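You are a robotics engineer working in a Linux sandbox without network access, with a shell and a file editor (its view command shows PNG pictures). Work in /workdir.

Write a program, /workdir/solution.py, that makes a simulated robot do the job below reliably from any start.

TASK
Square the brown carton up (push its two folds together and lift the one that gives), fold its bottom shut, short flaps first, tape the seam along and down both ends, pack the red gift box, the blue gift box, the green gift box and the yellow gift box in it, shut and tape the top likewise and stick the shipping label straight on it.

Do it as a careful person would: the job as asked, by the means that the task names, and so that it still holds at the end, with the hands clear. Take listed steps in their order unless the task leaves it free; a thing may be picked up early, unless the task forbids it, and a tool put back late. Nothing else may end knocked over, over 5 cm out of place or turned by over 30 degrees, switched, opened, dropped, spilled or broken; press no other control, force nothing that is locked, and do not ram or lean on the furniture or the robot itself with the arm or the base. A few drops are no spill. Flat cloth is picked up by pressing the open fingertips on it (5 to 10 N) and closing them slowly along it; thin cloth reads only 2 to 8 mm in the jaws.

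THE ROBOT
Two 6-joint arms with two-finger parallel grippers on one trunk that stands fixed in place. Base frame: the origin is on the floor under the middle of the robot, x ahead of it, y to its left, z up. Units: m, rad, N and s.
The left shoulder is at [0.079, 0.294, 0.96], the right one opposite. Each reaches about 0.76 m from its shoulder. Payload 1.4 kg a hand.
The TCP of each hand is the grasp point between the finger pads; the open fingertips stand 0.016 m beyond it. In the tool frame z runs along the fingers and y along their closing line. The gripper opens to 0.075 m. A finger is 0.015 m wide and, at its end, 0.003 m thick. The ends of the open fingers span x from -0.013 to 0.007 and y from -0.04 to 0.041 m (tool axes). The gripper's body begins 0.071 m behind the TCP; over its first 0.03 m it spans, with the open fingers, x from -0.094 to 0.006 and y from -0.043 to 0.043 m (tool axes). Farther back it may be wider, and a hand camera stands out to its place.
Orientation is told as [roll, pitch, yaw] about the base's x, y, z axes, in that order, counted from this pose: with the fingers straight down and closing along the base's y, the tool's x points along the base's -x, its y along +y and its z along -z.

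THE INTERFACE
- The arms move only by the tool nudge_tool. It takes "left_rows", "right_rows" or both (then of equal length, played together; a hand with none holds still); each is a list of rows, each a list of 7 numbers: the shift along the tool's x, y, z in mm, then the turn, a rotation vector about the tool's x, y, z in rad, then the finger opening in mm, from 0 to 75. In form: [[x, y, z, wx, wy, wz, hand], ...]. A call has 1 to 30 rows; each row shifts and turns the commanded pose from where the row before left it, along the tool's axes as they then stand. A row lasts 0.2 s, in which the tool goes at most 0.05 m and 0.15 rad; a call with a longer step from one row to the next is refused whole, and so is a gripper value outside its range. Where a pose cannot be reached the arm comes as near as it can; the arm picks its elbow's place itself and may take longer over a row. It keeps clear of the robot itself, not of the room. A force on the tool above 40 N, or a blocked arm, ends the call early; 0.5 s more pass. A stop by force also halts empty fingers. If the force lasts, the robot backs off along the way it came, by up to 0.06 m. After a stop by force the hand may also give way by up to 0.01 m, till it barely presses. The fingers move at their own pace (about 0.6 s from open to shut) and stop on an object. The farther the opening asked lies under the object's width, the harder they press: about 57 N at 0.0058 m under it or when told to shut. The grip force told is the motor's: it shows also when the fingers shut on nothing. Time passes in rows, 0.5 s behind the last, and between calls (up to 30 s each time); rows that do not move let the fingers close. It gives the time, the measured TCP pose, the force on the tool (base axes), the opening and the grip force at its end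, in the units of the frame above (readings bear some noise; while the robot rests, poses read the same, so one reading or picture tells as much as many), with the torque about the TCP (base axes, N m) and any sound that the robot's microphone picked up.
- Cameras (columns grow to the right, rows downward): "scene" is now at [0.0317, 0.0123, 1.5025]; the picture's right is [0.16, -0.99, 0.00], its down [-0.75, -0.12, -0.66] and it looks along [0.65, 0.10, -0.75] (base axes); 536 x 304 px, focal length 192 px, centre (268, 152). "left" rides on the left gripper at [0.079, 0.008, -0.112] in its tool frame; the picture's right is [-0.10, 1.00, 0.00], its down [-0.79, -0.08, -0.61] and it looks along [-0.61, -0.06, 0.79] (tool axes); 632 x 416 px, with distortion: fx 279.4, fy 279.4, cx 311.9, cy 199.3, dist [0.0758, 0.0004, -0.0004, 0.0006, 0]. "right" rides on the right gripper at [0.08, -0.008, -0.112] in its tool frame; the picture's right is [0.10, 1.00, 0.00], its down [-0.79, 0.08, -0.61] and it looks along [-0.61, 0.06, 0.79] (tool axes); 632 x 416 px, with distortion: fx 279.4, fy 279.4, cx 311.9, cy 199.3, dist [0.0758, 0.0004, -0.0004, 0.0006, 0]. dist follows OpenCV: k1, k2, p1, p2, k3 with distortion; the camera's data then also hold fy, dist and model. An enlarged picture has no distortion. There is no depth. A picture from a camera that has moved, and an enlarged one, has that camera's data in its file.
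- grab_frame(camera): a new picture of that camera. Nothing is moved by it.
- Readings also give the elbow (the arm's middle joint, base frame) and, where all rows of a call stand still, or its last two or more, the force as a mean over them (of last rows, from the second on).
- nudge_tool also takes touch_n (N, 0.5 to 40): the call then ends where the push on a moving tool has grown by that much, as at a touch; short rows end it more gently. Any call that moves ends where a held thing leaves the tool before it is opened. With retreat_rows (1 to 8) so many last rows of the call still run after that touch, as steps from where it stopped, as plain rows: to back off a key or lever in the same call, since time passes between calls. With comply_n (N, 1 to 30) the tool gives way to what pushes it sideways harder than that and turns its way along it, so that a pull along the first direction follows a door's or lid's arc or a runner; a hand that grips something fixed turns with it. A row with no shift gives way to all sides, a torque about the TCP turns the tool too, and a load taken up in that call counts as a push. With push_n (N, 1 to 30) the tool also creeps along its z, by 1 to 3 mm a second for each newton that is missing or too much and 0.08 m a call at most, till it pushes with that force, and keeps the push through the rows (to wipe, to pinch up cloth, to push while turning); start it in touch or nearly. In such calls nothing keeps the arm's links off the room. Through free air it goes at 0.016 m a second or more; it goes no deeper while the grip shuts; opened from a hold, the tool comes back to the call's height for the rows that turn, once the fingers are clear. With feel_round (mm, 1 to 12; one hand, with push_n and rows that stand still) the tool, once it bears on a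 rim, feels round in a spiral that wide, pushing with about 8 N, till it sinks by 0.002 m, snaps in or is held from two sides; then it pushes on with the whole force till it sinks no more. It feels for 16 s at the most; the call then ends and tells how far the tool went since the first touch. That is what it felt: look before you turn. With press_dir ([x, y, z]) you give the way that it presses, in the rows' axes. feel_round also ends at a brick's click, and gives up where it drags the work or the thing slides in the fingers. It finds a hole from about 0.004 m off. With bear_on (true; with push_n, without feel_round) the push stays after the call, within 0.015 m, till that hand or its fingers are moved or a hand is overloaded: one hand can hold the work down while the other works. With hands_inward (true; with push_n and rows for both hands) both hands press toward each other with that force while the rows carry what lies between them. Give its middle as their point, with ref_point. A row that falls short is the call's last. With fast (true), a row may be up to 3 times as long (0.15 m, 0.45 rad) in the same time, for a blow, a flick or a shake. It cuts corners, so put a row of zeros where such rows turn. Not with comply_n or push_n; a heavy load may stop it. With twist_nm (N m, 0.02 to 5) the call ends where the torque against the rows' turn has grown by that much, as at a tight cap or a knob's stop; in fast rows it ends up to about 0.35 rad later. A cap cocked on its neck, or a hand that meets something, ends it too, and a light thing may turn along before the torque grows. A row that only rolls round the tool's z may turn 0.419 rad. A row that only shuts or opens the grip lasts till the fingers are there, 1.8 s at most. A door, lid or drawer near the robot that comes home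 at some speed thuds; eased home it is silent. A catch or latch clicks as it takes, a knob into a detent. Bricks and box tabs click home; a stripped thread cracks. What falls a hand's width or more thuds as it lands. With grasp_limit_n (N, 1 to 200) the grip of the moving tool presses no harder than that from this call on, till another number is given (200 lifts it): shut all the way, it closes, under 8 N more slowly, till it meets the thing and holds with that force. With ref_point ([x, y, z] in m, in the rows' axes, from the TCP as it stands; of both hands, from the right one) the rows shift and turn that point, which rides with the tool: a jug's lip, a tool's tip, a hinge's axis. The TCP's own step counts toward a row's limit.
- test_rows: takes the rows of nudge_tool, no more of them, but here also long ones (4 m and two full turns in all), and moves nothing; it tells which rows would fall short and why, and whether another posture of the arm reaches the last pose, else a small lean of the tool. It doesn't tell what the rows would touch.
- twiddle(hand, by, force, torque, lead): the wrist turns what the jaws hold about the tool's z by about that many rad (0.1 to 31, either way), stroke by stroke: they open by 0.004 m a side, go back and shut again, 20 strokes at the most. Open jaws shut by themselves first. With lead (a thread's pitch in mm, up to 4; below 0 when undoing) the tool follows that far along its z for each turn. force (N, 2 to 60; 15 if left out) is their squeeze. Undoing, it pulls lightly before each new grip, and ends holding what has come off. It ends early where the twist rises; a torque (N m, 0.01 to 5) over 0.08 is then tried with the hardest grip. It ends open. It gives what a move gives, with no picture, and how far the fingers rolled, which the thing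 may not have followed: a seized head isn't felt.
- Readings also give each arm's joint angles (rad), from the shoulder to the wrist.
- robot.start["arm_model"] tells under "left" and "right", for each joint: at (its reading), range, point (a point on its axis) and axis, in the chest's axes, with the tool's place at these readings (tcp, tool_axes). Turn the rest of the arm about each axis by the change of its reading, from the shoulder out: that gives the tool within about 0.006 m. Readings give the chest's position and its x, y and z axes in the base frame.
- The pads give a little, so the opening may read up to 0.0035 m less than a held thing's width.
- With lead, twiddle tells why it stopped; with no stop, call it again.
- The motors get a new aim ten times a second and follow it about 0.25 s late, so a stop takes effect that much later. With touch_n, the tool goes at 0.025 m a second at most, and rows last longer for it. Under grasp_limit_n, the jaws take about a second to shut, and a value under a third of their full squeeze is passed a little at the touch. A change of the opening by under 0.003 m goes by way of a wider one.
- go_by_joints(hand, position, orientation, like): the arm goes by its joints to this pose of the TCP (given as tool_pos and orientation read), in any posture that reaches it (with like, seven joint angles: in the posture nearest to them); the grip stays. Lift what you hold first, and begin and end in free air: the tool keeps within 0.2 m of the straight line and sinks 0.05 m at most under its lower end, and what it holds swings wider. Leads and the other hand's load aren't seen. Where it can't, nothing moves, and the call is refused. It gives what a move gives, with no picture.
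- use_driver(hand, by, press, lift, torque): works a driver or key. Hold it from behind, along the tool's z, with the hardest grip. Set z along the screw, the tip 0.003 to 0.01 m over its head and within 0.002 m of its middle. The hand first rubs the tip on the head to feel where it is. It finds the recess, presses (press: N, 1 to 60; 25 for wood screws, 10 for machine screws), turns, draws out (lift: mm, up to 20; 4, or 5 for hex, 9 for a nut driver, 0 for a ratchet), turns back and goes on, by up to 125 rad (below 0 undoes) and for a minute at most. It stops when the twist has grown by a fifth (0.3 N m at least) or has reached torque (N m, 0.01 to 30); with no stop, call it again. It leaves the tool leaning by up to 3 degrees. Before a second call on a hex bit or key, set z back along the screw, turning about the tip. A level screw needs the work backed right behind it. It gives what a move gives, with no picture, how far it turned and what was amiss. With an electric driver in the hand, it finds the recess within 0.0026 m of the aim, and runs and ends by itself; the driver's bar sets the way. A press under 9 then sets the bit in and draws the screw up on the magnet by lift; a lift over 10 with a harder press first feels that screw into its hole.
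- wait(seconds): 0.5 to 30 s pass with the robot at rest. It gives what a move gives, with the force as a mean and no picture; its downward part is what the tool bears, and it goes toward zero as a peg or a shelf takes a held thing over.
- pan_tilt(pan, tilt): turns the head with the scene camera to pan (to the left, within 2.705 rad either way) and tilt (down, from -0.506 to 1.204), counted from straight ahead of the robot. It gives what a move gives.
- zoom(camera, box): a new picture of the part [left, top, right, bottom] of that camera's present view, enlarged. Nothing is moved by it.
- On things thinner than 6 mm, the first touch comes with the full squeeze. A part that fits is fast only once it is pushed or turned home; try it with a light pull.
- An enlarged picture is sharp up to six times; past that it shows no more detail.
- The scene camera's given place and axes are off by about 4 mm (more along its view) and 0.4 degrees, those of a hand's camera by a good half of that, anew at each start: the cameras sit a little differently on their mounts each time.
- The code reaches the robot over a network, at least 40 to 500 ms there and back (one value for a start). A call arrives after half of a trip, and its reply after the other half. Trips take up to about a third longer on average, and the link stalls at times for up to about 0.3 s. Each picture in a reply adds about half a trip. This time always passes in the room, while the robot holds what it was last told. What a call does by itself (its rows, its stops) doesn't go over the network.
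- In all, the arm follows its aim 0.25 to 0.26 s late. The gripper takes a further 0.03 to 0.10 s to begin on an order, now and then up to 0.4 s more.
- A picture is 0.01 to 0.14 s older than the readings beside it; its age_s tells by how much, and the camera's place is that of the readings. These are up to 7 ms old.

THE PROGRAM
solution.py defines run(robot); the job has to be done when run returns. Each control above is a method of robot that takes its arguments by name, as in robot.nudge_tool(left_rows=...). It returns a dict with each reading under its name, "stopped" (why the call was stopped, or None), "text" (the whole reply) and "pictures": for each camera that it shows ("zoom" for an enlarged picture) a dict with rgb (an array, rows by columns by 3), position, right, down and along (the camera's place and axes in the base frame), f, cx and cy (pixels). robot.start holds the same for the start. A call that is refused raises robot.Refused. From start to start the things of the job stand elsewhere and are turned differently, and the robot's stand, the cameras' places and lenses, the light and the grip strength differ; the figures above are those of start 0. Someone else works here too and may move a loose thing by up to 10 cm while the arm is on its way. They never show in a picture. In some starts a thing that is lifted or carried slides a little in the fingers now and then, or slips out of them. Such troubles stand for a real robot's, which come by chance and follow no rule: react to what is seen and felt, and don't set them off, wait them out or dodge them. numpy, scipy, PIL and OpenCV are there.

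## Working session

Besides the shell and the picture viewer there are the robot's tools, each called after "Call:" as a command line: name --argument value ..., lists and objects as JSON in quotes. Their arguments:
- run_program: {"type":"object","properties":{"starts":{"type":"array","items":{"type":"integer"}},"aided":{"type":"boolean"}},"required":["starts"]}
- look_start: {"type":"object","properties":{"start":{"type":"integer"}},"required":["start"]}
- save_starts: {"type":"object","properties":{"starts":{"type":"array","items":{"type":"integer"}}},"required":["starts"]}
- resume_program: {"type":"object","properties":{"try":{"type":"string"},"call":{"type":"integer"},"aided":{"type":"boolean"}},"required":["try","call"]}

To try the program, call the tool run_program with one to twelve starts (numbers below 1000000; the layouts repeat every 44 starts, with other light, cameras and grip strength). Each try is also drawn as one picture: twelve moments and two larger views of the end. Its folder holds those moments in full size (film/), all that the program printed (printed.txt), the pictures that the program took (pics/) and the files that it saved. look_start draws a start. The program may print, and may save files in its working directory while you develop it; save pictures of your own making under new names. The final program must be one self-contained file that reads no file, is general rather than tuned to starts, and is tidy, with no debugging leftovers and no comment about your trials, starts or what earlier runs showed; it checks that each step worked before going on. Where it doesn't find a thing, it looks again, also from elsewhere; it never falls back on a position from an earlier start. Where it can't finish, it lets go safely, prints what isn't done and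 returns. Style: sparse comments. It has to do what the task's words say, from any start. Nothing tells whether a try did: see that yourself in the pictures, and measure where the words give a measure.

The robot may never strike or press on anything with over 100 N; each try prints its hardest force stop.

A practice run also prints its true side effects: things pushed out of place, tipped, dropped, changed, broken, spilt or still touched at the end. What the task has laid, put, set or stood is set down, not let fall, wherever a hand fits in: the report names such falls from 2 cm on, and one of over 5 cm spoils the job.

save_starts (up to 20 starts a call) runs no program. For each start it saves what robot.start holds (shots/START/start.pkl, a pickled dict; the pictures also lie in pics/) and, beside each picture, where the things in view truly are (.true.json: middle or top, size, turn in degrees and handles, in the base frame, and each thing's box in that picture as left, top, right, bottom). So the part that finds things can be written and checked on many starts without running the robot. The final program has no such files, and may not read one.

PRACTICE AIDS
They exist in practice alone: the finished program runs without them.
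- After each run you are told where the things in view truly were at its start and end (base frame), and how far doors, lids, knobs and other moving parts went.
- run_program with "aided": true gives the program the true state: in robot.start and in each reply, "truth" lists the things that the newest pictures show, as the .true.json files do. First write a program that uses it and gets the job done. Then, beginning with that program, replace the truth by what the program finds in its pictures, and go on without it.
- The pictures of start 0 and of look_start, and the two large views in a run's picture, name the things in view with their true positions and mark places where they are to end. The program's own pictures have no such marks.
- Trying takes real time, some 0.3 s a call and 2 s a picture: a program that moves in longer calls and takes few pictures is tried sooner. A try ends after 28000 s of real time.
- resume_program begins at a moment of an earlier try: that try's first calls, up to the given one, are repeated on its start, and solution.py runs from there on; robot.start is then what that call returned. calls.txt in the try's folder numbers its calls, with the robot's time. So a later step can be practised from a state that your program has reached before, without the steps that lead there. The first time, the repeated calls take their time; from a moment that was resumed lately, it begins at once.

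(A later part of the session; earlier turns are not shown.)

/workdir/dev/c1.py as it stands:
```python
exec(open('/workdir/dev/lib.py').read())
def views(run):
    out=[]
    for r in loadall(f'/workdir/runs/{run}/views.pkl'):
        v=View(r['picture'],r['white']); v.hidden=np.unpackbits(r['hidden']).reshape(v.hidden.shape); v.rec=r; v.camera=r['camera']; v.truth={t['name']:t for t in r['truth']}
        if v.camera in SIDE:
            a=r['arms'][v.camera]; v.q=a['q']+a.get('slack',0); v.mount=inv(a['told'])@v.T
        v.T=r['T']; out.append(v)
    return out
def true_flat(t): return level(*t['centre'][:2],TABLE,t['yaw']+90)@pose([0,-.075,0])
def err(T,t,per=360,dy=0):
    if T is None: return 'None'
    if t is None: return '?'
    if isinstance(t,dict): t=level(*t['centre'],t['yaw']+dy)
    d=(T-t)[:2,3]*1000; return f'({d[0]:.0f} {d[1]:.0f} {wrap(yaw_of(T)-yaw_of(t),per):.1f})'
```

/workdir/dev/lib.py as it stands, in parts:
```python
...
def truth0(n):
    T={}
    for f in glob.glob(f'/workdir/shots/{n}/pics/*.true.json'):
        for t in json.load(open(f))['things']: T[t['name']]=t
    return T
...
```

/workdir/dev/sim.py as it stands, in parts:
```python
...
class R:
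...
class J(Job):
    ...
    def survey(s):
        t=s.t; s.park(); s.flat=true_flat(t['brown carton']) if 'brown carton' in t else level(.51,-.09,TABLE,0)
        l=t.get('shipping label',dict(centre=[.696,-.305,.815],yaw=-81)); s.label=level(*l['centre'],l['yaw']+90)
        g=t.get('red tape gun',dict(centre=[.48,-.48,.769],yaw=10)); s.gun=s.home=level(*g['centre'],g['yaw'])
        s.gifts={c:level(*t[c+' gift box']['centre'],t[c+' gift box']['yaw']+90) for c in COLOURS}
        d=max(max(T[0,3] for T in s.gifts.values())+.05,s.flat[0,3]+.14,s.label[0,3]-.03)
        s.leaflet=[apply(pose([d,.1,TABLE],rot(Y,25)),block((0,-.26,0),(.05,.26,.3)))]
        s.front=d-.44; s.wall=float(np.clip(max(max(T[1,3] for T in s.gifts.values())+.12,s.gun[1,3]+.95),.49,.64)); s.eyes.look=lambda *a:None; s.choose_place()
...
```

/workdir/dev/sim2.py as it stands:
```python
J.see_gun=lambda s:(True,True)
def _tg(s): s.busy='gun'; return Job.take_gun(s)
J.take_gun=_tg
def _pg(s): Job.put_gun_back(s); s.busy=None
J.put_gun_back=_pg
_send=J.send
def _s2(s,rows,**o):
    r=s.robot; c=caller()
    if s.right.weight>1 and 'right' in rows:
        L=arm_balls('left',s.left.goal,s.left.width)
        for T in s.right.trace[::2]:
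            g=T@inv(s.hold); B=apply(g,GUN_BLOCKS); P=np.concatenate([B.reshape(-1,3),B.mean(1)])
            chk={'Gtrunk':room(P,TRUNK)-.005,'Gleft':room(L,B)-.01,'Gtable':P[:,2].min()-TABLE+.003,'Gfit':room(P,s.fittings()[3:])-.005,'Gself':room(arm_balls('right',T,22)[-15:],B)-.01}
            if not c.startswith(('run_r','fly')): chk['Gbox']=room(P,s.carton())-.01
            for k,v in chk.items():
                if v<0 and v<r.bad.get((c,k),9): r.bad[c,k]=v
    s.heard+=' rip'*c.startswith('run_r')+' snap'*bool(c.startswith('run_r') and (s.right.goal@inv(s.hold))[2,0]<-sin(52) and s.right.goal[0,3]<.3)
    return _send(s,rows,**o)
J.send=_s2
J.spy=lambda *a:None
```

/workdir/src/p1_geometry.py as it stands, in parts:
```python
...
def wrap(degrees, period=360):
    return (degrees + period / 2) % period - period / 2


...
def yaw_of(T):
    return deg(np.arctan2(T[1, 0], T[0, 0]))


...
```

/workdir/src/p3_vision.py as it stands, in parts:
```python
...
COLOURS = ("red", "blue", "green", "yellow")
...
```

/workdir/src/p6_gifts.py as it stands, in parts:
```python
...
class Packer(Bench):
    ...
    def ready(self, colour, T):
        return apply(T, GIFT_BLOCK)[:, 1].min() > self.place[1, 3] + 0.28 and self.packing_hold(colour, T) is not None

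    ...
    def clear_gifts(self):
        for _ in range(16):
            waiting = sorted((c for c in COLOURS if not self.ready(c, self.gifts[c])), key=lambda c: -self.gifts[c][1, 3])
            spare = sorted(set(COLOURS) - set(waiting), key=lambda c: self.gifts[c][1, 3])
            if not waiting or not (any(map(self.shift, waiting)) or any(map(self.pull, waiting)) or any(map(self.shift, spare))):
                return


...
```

```bash
cd /workdir && ls -ld --time-style=full-iso runs/* | awk '{print $7, $9}' | cut -c1-8,19- | tail -32 | paste - - - - ; ls runs/046*; cat runs/046*/report.txt 2>/dev/null | head -50; python3 -c "
import pickle,glob
f=open(glob.glob('runs/046*/views.pkl')[0],'rb')
V=[]
try:
    while 1: V.append(pickle.load(f))
except EOFError: pass
for t in V[-1]['truth']:
    if 'flap' not in t['name'] and 'wall' not in t['name']: print(t)
"; cat dev/sim.sh dev/sim.py dev/fake.py
```

```text
23:00:15 runs/032_start2	23:07:26 runs/033_start0	23:07:43 runs/033_start11	23:07:34 runs/033_start13
23:07:17 runs/033_start16	23:07:30 runs/033_start17	23:07:26 runs/033_start2	23:07:13 runs/033_start4
23:07:37 runs/033_start7	23:20:29 runs/034_start1	23:20:36 runs/034_start11	23:18:09 runs/034_start15
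23:20:36 runs/034_start16	23:20:36 runs/034_start3	23:20:30 runs/034_start5	23:20:14 runs/034_start6
23:20:11 runs/034_start8	23:38:16 runs/035_start1	23:35:04 runs/035_start13	23:35:49 runs/035_start16
23:37:51 runs/035_start3	23:57:24 runs/036_start1	00:01:23 runs/037_start1	00:04:34 runs/038_start1
00:07:29 runs/039_start1	00:12:37 runs/040_start1	00:17:18 runs/041_start1	00:37:18 runs/042_start1
00:57:25 runs/043_start1	01:11:34 runs/044_start1	01:28:52 runs/045_start1	01:32:08 runs/046_start1
calls.txt
film
film.png
moves.pkl
notes.txt
pics
printed.txt
solution.py
state_1175.60_0.339.pkl
views.pkl
{'name': 'brown carton', 'centre': [0.314, 0.038, 0.787], 'size': [0.22, 0.091, 0.004], 'yaw': 5.0, 'tilt': 90, 'foot_top_z': [0.742, 0.833]}
{'name': 'shipping label', 'centre': [0.324, -0.068, 0.835], 'size': [0.076, 0.114, 0.0], 'yaw': -84.0, 'tilt': 0, 'foot_top_z': [0.835, 0.836]}
cd /workdir; export OMP_NUM_THREADS=1; echo "$@" | xargs -n $(( ($#+1)/2 )) -P2 python3 dev/sim.py 2>&1 | sort -n -s | cut -c1-${W:-330}
# kinematic dry run with belief = truth: reach, clearances
exec(open('/workdir/dev/c1.py').read())
import inspect,time,traceback
def caller():
    f=inspect.currentframe().f_back
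    while f.f_code.co_name in ('send','move','swing','settle','grip','nudge_tool','hop','rub','carry','<lambda>','_s2'): f=f.f_back
    return f'{f.f_code.co_name}:{f.f_lineno}'
note=lambda *a:None
class R:
    def __init__(s,n):
        s.start=pickle.load(open(f'/workdir/shots/{n}/start.pkl','rb')); s.s=dict(s.start,stopped=None,text=''); s.t=0; s.bad={}; s.n=0
class J(Job):
    def send(s,rows,**o):
        r=s.robot; r.t+=.2*len(next(iter(rows.values())))+.8; r.n+=1; c=caller()
        def bad(k,v):
            if v<r.bad.get((c,k),9): r.bad[c,k]=v
        for i in range(0,max(len(a.trace) for a in s.arms.values()),2):
            T={h:(a.trace[min(i,len(a.trace)-1)] if a.trace else a.goal) for h,a in s.arms.items()}
            S={h:arm_balls(h,T[h],s.arms[h].width) for h in SIDE}
            if (g:=gap(S['left'],S['right']))<.012: bad('arms',g)
            for h in rows:
                if (m:=s.arms[h].margin(T[h]))<.02: bad(h[0]+'margin',m)
                if (m:=getattr(s,'wall',.5)-max(S[h][:,1]+S[h][:,3]))<0: bad('wall',m)
                if (m:=min(S[h][:,2]-S[h][:,3])-TABLE)<-.004: bad('table',m)
                if s.label is not None:
                    for nm,b in list(zip(('gun','gun','gun','feeder','leaflet'),s.fittings()))+[(k,apply(G,GIFT_BLOCK)) for k,G in s.gifts.items() if k!=s.busy]:
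                        if (m:=room(S[h],[b]))<.003 and nm!=s.busy: bad(h[0]+nm,m)
                    if s.box is not None and c.split(':')[0] in ('park','pick','pack_one','take_gun','put_gun_back','take_label') and (m:=room(S[h],s.carton()))<.004: bad(h[0]+'box',m)
        for a in s.arms.values():
            a.trace=[]; a.told=a.command=a.goal; a.q=a.joints(a.goal); a.width=max(a.jaw,(55 if a.side=='left' and s.busy in COLOURS else 22 if s.busy=='gun' and a.side=='right' else 0))
        return True
    busy=None
    def pick(s,c,f): s.busy=c; s.robot.log+=c[0]; return Job.pick(s,c,f)
    def pull(s,c):
        s.busy=c; ok=Job.pull(s,c); s.robot.log+=c[0].upper()*ok; return ok
    def bring_flat(s): s.busy=None; Job.bring_flat(s)
    def find(s,name,finder,colour,z,size,last=None): return last
    def find_box(s,hands_free=True): s.seen_flaps=s.upper; return True
    def survey(s):
        t=s.t; s.park(); s.flat=true_flat(t['brown carton']) if 'brown carton' in t else level(.51,-.09,TABLE,0)
        l=t.get('shipping label',dict(centre=[.696,-.305,.815],yaw=-81)); s.label=level(*l['centre'],l['yaw']+90)
        g=t.get('red tape gun',dict(centre=[.48,-.48,.769],yaw=10)); s.gun=s.home=level(*g['centre'],g['yaw'])
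        s.gifts={c:level(*t[c+' gift box']['centre'],t[c+' gift box']['yaw']+90) for c in COLOURS}
        d=max(max(T[0,3] for T in s.gifts.values())+.05,s.flat[0,3]+.14,s.label[0,3]-.03)
        s.leaflet=[apply(pose([d,.1,TABLE],rot(Y,25)),block((0,-.26,0),(.05,.26,.3)))]
        s.front=d-.44; s.wall=float(np.clip(max(max(T[1,3] for T in s.gifts.values())+.12,s.gun[1,3]+.95),.49,.64)); s.eyes.look=lambda *a:None; s.choose_place()
gift_in=lambda *a,**k:None
_row=Arm.row
def row(s,T,p,relax=False): s.trace=s.trace+[T]; return _row(s,T,p,relax)
Arm.row=row; Arm.trace=[]
if os.path.exists('/workdir/dev/sim2.py'): exec(open('/workdir/dev/sim2.py').read())
skip=os.environ.get('SKIP','').split()
for n in map(int,sys.argv[1:]):
    r=R(n); r.log=''; j=J(r); j.t=truth0(n); t0=time.time(); e=''
    for name,step in j.steps():
        if name=='clear' and name in skip: j.gifts={c:level(x,y,.756,a) for c,(x,y,a) in zip(COLOURS,((.5,.43,0),(.5,.31,0),(.385,.43,0),(.385,.31,0)))}; continue
        try: step()
        except Trouble as x: e=f'{name}: {x} {[f"{f.name}:{f.lineno}" for f in traceback.extract_tb(x.__traceback__)[1:-1]]}'; break
        if name=='clear': r.log+=' '+str([c for c in COLOURS if not j.ready(c,j.gifts[c])])
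    print(n,j.place[:2,3],r.log,f'{r.t:.0f}s {r.n}c cpu{time.time()-t0:.0f}',e,' '.join(f'{c}/{k}{v*1000:.0f}' for (c,k),v in r.bad.items()),flush=True)
# dry run of solution.py against a kinematic stub
import sys,runpy,pickle,os,numpy as np
os.makedirs('/tmp/dry',exist_ok=True); os.chdir('/tmp/dry'); os.system('rm -f *')
g=runpy.run_path('/workdir/solution.py'); globals().update(g)
class R:
    Refused=type('Refused',(Exception,),{})
    def __init__(s):
        s.start=pickle.load(open(f'/workdir/shots/{sys.argv[1] if len(sys.argv)>1 else 2}/start.pkl','rb'))
        s.start.pop('truth',None); s.s=dict(s.start); s.s['stopped']=None; s.s['text']=''
    def nudge_tool(s,**k):
        s.s=dict(s.s)
        for h in SIDE:
            T=pose(s.s[h+'_tool_pos'],Rotation.from_euler('xyz',s.s[h+'_orientation']).as_matrix()@DOWN)
            for r in k.get(h+'_rows',[]):
                assert np.linalg.norm(r[:3])<=50 and np.linalg.norm(r[3:6])<=.15
                T=T@pose(np.array(r[:3])/1000,Rotation.from_rotvec(r[3:6]).as_matrix())
            s.s[h+'_tool_pos']=T[:3,3]; s.s[h+'_orientation']=Rotation.from_matrix(T[:3,:3]@DOWN).as_euler('xyz')
        return s.s
    def __getattr__(s,n): return lambda **k: dict(s.s,pictures=dict(s.start['pictures'],zoom=s.start['pictures']['scene']))
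g['run'](R()); print('dry ok')
```

```bash
cd /workdir && python3 -c "
import json,glob
names={}
for f in glob.glob('shots/*/pics/*.true.json'):
    d=json.load(open(f))
    for t in (d if isinstance(d,list) else d.get('things',d)):
        names.setdefault(t['name'],t)
for n,t in names.items():
    if 'flap' not in n and 'wall' not in n: print(t)
"; cat dev/c1.py dev/sub.py dev/mont.py; ls pics | head; cat runs/046*/printed.txt
```

```text
{'name': 'red gift box', 'centre': [0.39, 0.347, 0.756], 'size': [0.056, 0.08, 0.032], 'yaw': -70.0, 'tilt': 0, 'foot_top_z': [0.74, 0.772], 'box': [177, 167, 196, 193]}
{'name': 'brown carton inside', 'top': [0.47, -0.015, 0.818], 'size': [0.208, 0.138], 'yaw': -90.0}
{'name': 'blue gift box', 'centre': [0.49, 0.346, 0.756], 'size': [0.056, 0.08, 0.032], 'yaw': -169.0, 'tilt': 0, 'foot_top_z': [0.74, 0.772], 'box': [189, 155, 206, 166]}
{'name': 'green gift box', 'centre': [0.702, 0.083, 0.756], 'size': [0.056, 0.08, 0.032], 'yaw': 136.0, 'tilt': 0, 'foot_top_z': [0.74, 0.772], 'box': [258, 112, 280, 134]}
{'name': 'yellow gift box', 'centre': [0.57, 0.179, 0.756], 'size': [0.056, 0.08, 0.032], 'yaw': -36.0, 'tilt': 0, 'foot_top_z': [0.74, 0.772], 'box': [229, 134, 253, 157]}
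{'name': 'shipping label', 'centre': [0.73, -0.37, 0.815], 'size': [0.076, 0.114, 0.0], 'yaw': -90.0, 'tilt': 0, 'foot_top_z': [0.814, 0.816]}
{'name': 'brown carton', 'centre': [0.41, 0.085, 0.742], 'size': [0.22, 0.091, 0.004], 'yaw': -90.0, 'tilt': 0, 'foot_top_z': [0.74, 0.743]}
{'name': 'red tape gun', 'centre': [0.434, -0.381, 0.769], 'size': [0.307, 0.125, 0.058], 'yaw': 10.0, 'tilt': 0, 'foot_top_z': [0.74, 0.798], 'handles': [[0.345, -0.414, 0.769]], 'box': [361, 156, 404, 213]}
{'name': 'label feeder', 'centre': [0.657, -0.289, 0.777], 'size': [0.12, 0.118, 0.075], 'yaw': -62.0, 'tilt': 0, 'foot_top_z': [0.74, 0.815], 'box': [354, 114, 386, 139]}
{'name': 'leaflet', 'centre': [0.681, -0.019, 0.873], 'size': [0.42, 0.193, 0.265], 'yaw': -85.0, 'tilt': 0, 'foot_top_z': [0.74, 1.005], 'box': [230, 29, 349, 109]}
exec(open('/workdir/dev/lib.py').read())
def views(run):
    out=[]
    for r in loadall(f'/workdir/runs/{run}/views.pkl'):
        v=View(r['picture'],r['white']); v.hidden=np.unpackbits(r['hidden']).reshape(v.hidden.shape); v.rec=r; v.camera=r['camera']; v.truth={t['name']:t for t in r['truth']}
        if v.camera in SIDE:
            a=r['arms'][v.camera]; v.q=a['q']+a.get('slack',0); v.mount=inv(a['told'])@v.T
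        v.T=r['T']; out.append(v)
    return out
def true_flat(t): return level(*t['centre'][:2],TABLE,t['yaw']+90)@pose([0,-.075,0])
def err(T,t,per=360,dy=0):
    if T is None: return 'None'
    if t is None: return '?'
    if isinstance(t,dict): t=level(*t['centre'],t['yaw']+dy)
    d=(T-t)[:2,3]*1000; return f'({d[0]:.0f} {d[1]:.0f} {wrap(yaw_of(T)-yaw_of(t),per):.1f})'
def sub(f,a,b,n=1):
    import glob
    f=glob.glob(f'/workdir/src/{f}*.py')[0] if '/' not in f else f
    s=open(f).read(); assert a in s,('missing',a); assert n==0 or s.count(a)==n,('count',s.count(a),a); open(f,'w').write(s.replace(a,b))
def between(f,a,b,new):
    import glob
    f=glob.glob(f'/workdir/src/{f}*.py')[0] if '/' not in f else f
    s=open(f).read(); i=s.index(a); j=s.index(b,i+1) if b else len(s); open(f,'w').write(s[:i]+new+s[j:])
#!/usr/bin/env python3
import sys, cv2, numpy as np, os
# usage: mont.py cols scale files...
cols=int(sys.argv[1]); sc=float(sys.argv[2]); fs=sys.argv[3:]
ims=[]
for f in fs:
    crop=None
    if '@' in f: f,c=f.split('@'); crop=[int(v) for v in c.split(',')]
    im=cv2.imread(f)
    if crop: im=im[crop[1]:crop[3],crop[0]:crop[2]]
    im=cv2.resize(im,None,fx=sc,fy=sc,interpolation=cv2.INTER_CUBIC if sc>1 else cv2.INTER_AREA)
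    lab=os.path.basename(f)[:-4]
    if len(set(os.path.dirname(g) for g in fs))>1: lab=f.split('/')[-3]+' '+lab
    cv2.putText(im,lab,(3,12),cv2.FONT_HERSHEY_SIMPLEX,0.42,(0,0,0),3);cv2.putText(im,lab,(3,12),cv2.FONT_HERSHEY_SIMPLEX,0.42,(0,255,255),1)
    ims.append(im)
h=max(i.shape[0] for i in ims); w=max(i.shape[1] for i in ims)
rows=(len(ims)+cols-1)//cols
M=np.zeros((rows*h,cols*w,3),np.uint8)
for k,i in enumerate(ims): M[k//cols*h:k//cols*h+i.shape[0],k%cols*w:k%cols*w+i.shape[1]]=i
cv2.imwrite(os.environ.get('O','/workdir/m.png'),M); print(M.shape)
```

```bash
cd /workdir && ls runs/001*/pics runs/002*/pics runs/003*/pics | head -40; grep -l -i leaflet dev/*.py; cat dev/sim2.py
```

```text
runs/002_start1/pics:
000_left.json
000_left.png
000_right.json
000_right.png
000_scene.json
000_scene.png

runs/003_start0/pics:
000_left.json
000_left.png
000_right.json
000_right.png
000_scene.json
000_scene.png
dev/c6.py
dev/sim.py
J.see_gun=lambda s:(True,True)
def _tg(s): s.busy='gun'; return Job.take_gun(s)
J.take_gun=_tg
def _pg(s): Job.put_gun_back(s); s.busy=None
J.put_gun_back=_pg
_send=J.send
def _s2(s,rows,**o):
    r=s.robot; c=caller()
    if s.right.weight>1 and 'right' in rows:
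        L=arm_balls('left',s.left.goal,s.left.width)
        for T in s.right.trace[::2]:
            g=T@inv(s.hold); B=apply(g,GUN_BLOCKS); P=np.concatenate([B.reshape(-1,3),B.mean(1)])
            chk={'Gtrunk':room(P,TRUNK)-.005,'Gleft':room(L,B)-.01,'Gtable':P[:,2].min()-TABLE+.003,'Gfit':room(P,s.fittings()[3:])-.005,'Gself':room(arm_balls('right',T,22)[-15:],B)-.01}
            if not c.startswith(('run_r','fly')): chk['Gbox']=room(P,s.carton())-.01
            for k,v in chk.items():
                if v<0 and v<r.bad.get((c,k),9): r.bad[c,k]=v
    s.heard+=' rip'*c.startswith('run_r')+' snap'*bool(c.startswith('run_r') and (s.right.goal@inv(s.hold))[2,0]<-sin(52) and s.right.goal[0,3]<.3)
    return _send(s,rows,**o)
J.send=_s2
J.spy=lambda *a:Nonels: cannot access 'runs/001*/pics': No such file or directory
```

```bash
cd /workdir && ls runs | head -20 | tr '\n' ' '; ls runs/00*/pics/*zoom*.png | head; ls pics
```

```text
002_start1 003_start0 004_start0 005_start2 006_start2 007_start2 008_start2 008_start8 009_start2 010_start2 011_start2 012_start2 013_start2 014_start2 015_start2 016_start2 017_start2 018_start2 019_start2 020_start2 runs/004_start0/pics/008_zoom.png
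runs/004_start0/pics/009_zoom.png
runs/004_start0/pics/010_zoom.png
runs/004_start0/pics/011_zoom.png
runs/005_start2/pics/004_zoom.png
runs/005_start2/pics/005_zoom.png
runs/005_start2/pics/006_zoom.png
runs/005_start2/pics/007_zoom.png
runs/005_start2/pics/008_zoom.png
runs/005_start2/pics/009_zoom.png
```

```bash
cd /workdir && ls runs/003_start0/pics runs/004_start0/pics | tr '\n' ' '; python3 dev/mont.py 3 0.6 runs/004_start0/pics/0{08,09,10,11}_zoom.png runs/005_start2/pics/00{4,5}_zoom.png
```

```text
runs/003_start0/pics: 000_left.json 000_left.png 000_right.json 000_right.png 000_scene.json 000_scene.png  runs/004_start0/pics: 000_left.json 000_left.png 000_right.json 000_right.png 000_scene.json 000_scene.png 008_zoom.json 008_zoom.png 009_zoom.json 009_zoom.png 010_zoom.json 010_zoom.png 011_zoom.json 011_zoom.png (364, 966, 3)
```

View /workdir/m.png

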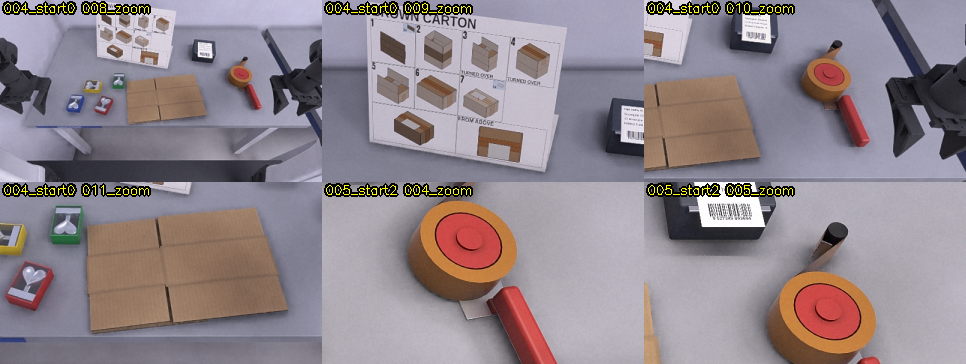

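```bash
cd /workdir && python3 dev/mont.py 1 2.5 runs/004_start0/pics/009_zoom.png@70,110,400,300
```

```text
(475, 825, 3)
```

View /workdir/m.png

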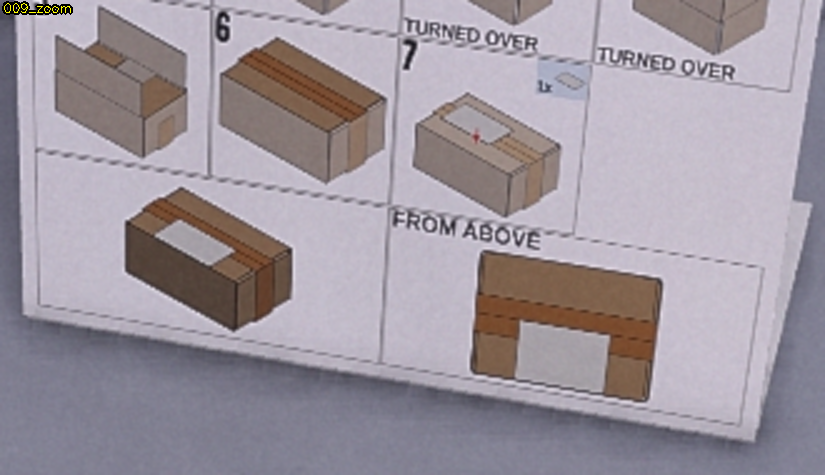

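```bash
cd /workdir && sed -i 's/^        if name==.clear.: r.log+=/        if name==os.environ.get("STOP"): r.log+=" "+str([c for c in COLOURS if not j.ready(c,j.gifts[c])]); break\n&/' dev/sim.py && time STOP=clear W=220 dev/sim.sh $(seq 0 19); python3 - <<'E'
exec(open('/workdir/dev/c1.py').read())
for n in range(20):
    t=truth0(n); print(n,' '.join(f"{c[0]}({t[c+' gift box']['centre'][0]:.2f},{t[c+' gift box']['centre'][1]:.2f},{wrap(t[c+' gift box']['yaw']+90,180):.0f})" for c in COLOURS), 'flat',*( (np.round(true_flat(t['brown carton'])[:2,3],2), round(yaw_of(true_flat(t['brown carton'])))) if 'brown carton' in t else ()))
E
```

```text
0 [ 0.42 -0.07] rg [] 60s 27c cpu1  
1 [ 0.42 -0.07] gyr [] 90s 38c cpu1  
2 [ 0.42 -0.  ] bgr [] 86s 34c cpu1  
3 [ 0.42 -0.07] YYbyyyyyyyyyyyyy ['green'] 425s 189c cpu7  
4 [ 0.42 -0.07] ryb [] 102s 40c cpu1  park:30/wall-25
5 [ 0.42 -0.06] grBb [] 115s 44c cpu1  
6 [ 0.42 -0.07] brYy [] 113s 44c cpu1  park:30/wall-74 pull:110/lleaflet1
7 [0.42 0.01] ybr [] 93s 38c cpu1  
8 [ 0.42 -0.01] rb [] 58s 23c cpu0  
9 [ 0.42 -0.07] yrGg [] 109s 44c cpu1  
10 [ 0.42 -0.07] yr [] 65s 27c cpu1  park:30/wall-105
11 [0.37 0.08] gyByyyyyyyyyyyyy ['blue'] 462s 200c cpu8  
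12 [ 0.42 -0.07] yg [] 71s 27c cpu1  park:30/wall-96
13 [ 0.42 -0.07] ygr [] 90s 36c cpu1  
14 [ 0.42 -0.07] yr [] 58s 25c cpu1  
15 [ 0.42 -0.07] rGGGGrrrrrrrrrrr ['green'] 382s 171c cpu7  
16 [0.39 0.09] ybrg [] 121s 53c cpu1  park:30/wall-116
17 [ 0.42 -0.07] gbry [] 125s 53c cpu1  park:30/wall-39
18 [ 0.42 -0.07] byGg [] 109s 44c cpu1  park:30/wall-58
19 [ 0.42 -0.07]  [] 4s 1c cpu0  
0 r(0.43,0.24,-18) b(0.44,0.38,-4) g(0.57,0.19,-1) y(0.54,0.31,86) flat [ 0.48 -0.05] 7
1 r(0.64,0.08,-28) b(0.43,0.31,43) g(0.36,0.19,76) y(0.49,0.16,-16) flat [ 0.46 -0.09] 0
2 r(0.54,0.10,21) b(0.54,0.27,-79) g(0.30,0.26,10) y(0.41,0.47,-33) flat [0.36 0.01] 0
3 r(0.39,0.35,20) b(0.49,0.35,-79) g(0.70,0.08,46) y(0.57,0.18,54) flat
4 r(0.44,0.11,-82) b(0.41,0.01,24) g(0.42,0.34,-65) y(0.59,0.10,54) flat [ 0.42 -0.27] -19
5 r(0.50,0.18,-88) b(0.66,0.09,55) g(0.61,0.22,11) y(0.43,0.39,21) flat [ 0.4  -0.05] 5
6 r(0.70,0.24,8) b(0.52,0.25,-83) g(0.40,0.28,-61) y(0.70,0.12,24) flat [ 0.5  -0.13] -6
7 r(0.34,0.18,80) b(0.48,0.23,15) g(0.33,0.37,-15) y(0.60,0.26,-13) flat [ 0.53 -0.02] 5
8 r(0.44,0.29,29) b(0.62,0.24,-63) g(0.40,0.48,39) y(0.53,0.37,88) flat [0.41 0.01] 0
9 r(0.44,0.25,-16) b(0.36,0.35,-15) g(0.62,0.22,84) y(0.53,0.43,-15) flat [ 0.49 -0.08] 3
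10 r(0.64,0.00,-26) b(0.42,0.47,-90) g(0.50,0.34,-84) y(0.41,0.24,36) flat [ 0.47 -0.03] 5
11 r(0.34,0.48,67) b(0.20,0.50,65) g(0.36,0.36,28) y(0.52,0.31,-1) flat [0.43 0.07] 11
12 r(0.60,0.29,85) b(0.41,0.39,-29) g(0.58,0.14,-85) y(0.45,0.24,-77) flat [ 0.44 -0.05] 36
13 r(0.50,-0.05,45) b(0.36,0.35,-88) g(0.25,0.15,-88) y(0.40,0.22,16) flat [ 0.33 -0.12] 6
14 r(0.25,0.20,-65) b(0.26,0.39,-44) g(0.40,0.29,-29) y(0.54,0.32,-16) flat [ 0.33 -0.09] -23
15 r(0.33,0.20,-17) b(0.35,0.33,53) g(0.67,0.03,48) y(0.51,0.36,48) flat [ 0.43 -0.2 ] 3
16 r(0.62,0.30,4) b(0.34,0.30,-9) g(0.50,0.22,76) y(0.52,0.39,-12) flat [0.45 0.04] 76
17 r(0.57,0.16,23) b(0.45,0.22,-84) g(0.33,0.24,-76) y(0.43,0.06,-64) flat [ 0.44 -0.21] 20
18 r(0.57,0.37,59) b(0.40,0.24,-57) g(0.68,0.07,35) y(0.51,0.12,54) flat [ 0.47 -0.15] 24
19 r(0.38,0.36,-10) b(0.42,0.52,4) g(0.58,0.30,57) y(0.56,0.47,-81) flat [ 0.49 -0.03] 31
real	0m21.902s
user	0m35.375s
sys	0m0.329s
```

```bash
cd /workdir && cat > dev/g1.py <<'E'
import sys; A=sys.argv[1:]; sys.argv=sys.argv[:1]
exec(open('/workdir/dev/sim.py').read())
def st(j): return ' '.join(f"{c[0]}({T[0,3]:.2f},{T[1,3]:.2f},{wrap(yaw_of(T),180):.0f}){'' if j.ready(c,T) else '!'}" for c,T in j.gifts.items())
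for n in map(int,A):
    r=R(n); r.log=''; j=J(r); j.t=truth0(n); j.survey(); print(n,'front',round(j.front,2),'wall',round(j.wall,2),st(j)); k=[0]
    for nm in ('shift','pull'):
        def w(c,f=getattr(j,nm),nm=nm):
            ok=f(c)
            if ok and k[0]<7: k[0]+=1; print('  ',nm,c,st(j))
            return ok
        setattr(j,nm,w)
    j.clear_gifts()
E
python3 dev/g1.py 3 11 15; python3 - <<'E'
exec(open('/workdir/dev/c1.py').read())
import glob
for f in sorted(glob.glob('/workdir/runs/03[0-5]*/notes.txt')):
    L=[l for l in open(f) if 'front' in l or 'wall' in l]
    if L: print(f.split('/')[-2],L[0][:150].strip())
E
```

```text
3 front 0.31 wall 0.49 r(0.39,0.35,20) b(0.49,0.35,-79) g(0.70,0.08,46)! y(0.57,0.18,54)!
   pull yellow r(0.39,0.35,20) b(0.49,0.35,-79) g(0.70,0.08,46)! y(0.45,0.25,54)!
   pull yellow r(0.39,0.35,20) b(0.49,0.35,-79) g(0.70,0.08,46)! y(0.31,0.22,54)!
   shift blue r(0.39,0.35,20) b(0.54,0.41,0) g(0.70,0.08,46)! y(0.31,0.22,54)!
   shift yellow r(0.39,0.35,20) b(0.54,0.41,0) g(0.70,0.08,46)! y(0.54,0.29,-60)
   shift yellow r(0.39,0.35,20) b(0.54,0.41,0) g(0.70,0.08,46)! y(0.54,0.29,-60)
   shift yellow r(0.39,0.35,20) b(0.54,0.41,0) g(0.70,0.08,46)! y(0.54,0.29,-60)
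   shift yellow r(0.39,0.35,20) b(0.54,0.41,0) g(0.70,0.08,46)! y(0.54,0.29,-60)
11 front 0.13 wall 0.62 r(0.34,0.48,67) b(0.20,0.50,65)! g(0.36,0.36,28)! y(0.52,0.31,-1)!
   shift green r(0.34,0.48,67) b(0.20,0.50,65)! g(0.52,0.52,-60) y(0.52,0.31,-1)!
   shift yellow r(0.34,0.48,67) b(0.20,0.50,65)! g(0.52,0.52,-60) y(0.55,0.41,-90)
   pull blue r(0.34,0.48,67) b(0.18,0.43,65)! g(0.52,0.52,-60) y(0.55,0.41,-90)
   shift yellow r(0.34,0.48,67) b(0.18,0.43,65)! g(0.52,0.52,-60) y(0.55,0.41,-90)
   shift yellow r(0.34,0.48,67) b(0.18,0.43,65)! g(0.52,0.52,-60) y(0.55,0.41,-90)
   shift yellow r(0.34,0.48,67) b(0.18,0.43,65)! g(0.52,0.52,-60) y(0.55,0.41,-90)
   shift yellow r(0.34,0.48,67) b(0.18,0.43,65)! g(0.52,0.52,-60) y(0.55,0.41,-90)
15 front 0.28 wall 0.49 r(0.33,0.20,-17)! b(0.35,0.33,53) g(0.67,0.03,48)! y(0.51,0.36,48)
   shift red r(0.50,0.25,0) b(0.35,0.33,53) g(0.67,0.03,48)! y(0.51,0.36,48)
   pull green r(0.50,0.25,0) b(0.35,0.33,53) g(0.56,0.12,48)! y(0.51,0.36,48)
   pull green r(0.50,0.25,0) b(0.35,0.33,53) g(0.43,0.16,48)! y(0.51,0.36,48)
   pull green r(0.50,0.25,0) b(0.35,0.33,53) g(0.33,0.20,48)! y(0.51,0.36,48)
   pull green r(0.50,0.25,0) b(0.35,0.33,53) g(0.30,0.22,48)! y(0.51,0.36,48)
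   shift red r(0.50,0.25,0) b(0.35,0.33,53) g(0.30,0.22,48)! y(0.51,0.36,48)
   shift red r(0.50,0.25,0) b(0.35,0.33,53) g(0.30,0.22,48)! y(0.51,0.36,48)
```

```bash
cd /workdir && for r in 035_start3 034_start15 034_start11; do echo $r; grep -E "^==|found|FAILED" runs/$r/notes.txt | cut -c1-60 | head -24 | tr '\n' ';'; echo; done; python3 - <<'E'
import pickle,glob,sys
sys.argv=['x']
exec(open('/workdir/dev/lib.py').read())
class _U(pickle.Unpickler):
    def persistent_load(s,n): return globals().get(n)
seen=set()
for f in sorted(glob.glob('/workdir/runs/03[2-5]*/state_*.pkl'),reverse=True):
    n=f.split('/')[-2].split('start')[1]
    if n in seen: continue
    try: k,c,j=_U(open(f,'rb')).load(); print(n,round(j.front,3),round(j.wall,3),end='; '); seen.add(n)
    except Exception as e: pass
E
```

```text
035_start3
== 0 survey @0 0s;   found carton (516 -95 740) -1;   found carton (511 -95 740) -0;   found carton (511 -95 740) -0;   found tape gun (531 -485 769) 10;   found label (728 -376 815) -0;   found red gift box (396 342 756) 20;   found blue gift box (495 340 756) -80;   found green gift box (704 76 756) 45;   found yellow gift box (573 173 756) 53;== 1 clear @65 110s;   found yellow gift box (398 448 756) -0;   found green gift box (711 74 756) 46;   found green gift box (719 71 756) 48;   found green gift box (717 73 756) 48;   found green gift box (715 75 756) 47;   found green gift box (713 77 756) 48;   found green gift box (711 78 756) 47;   found green gift box (718 76 756) 48;   found green gift box (717 78 756) 49;   found green gift box (715 80 756) 50;   found green gift box (722 78 756) 51;   found green gift box (718 81 756) 48;   found green gift box (716 83 756) 46;
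034_start15
== 0 survey @0 0s;FAILED survey TypeError("'NoneType' object is not subscripta;
034_start11
== 0 survey @0 0s;== end @44 95s;
3 0.347 0.528; 16 0.251 0.63; 13 0.193 0.486; 1 0.292 0.534; 
```

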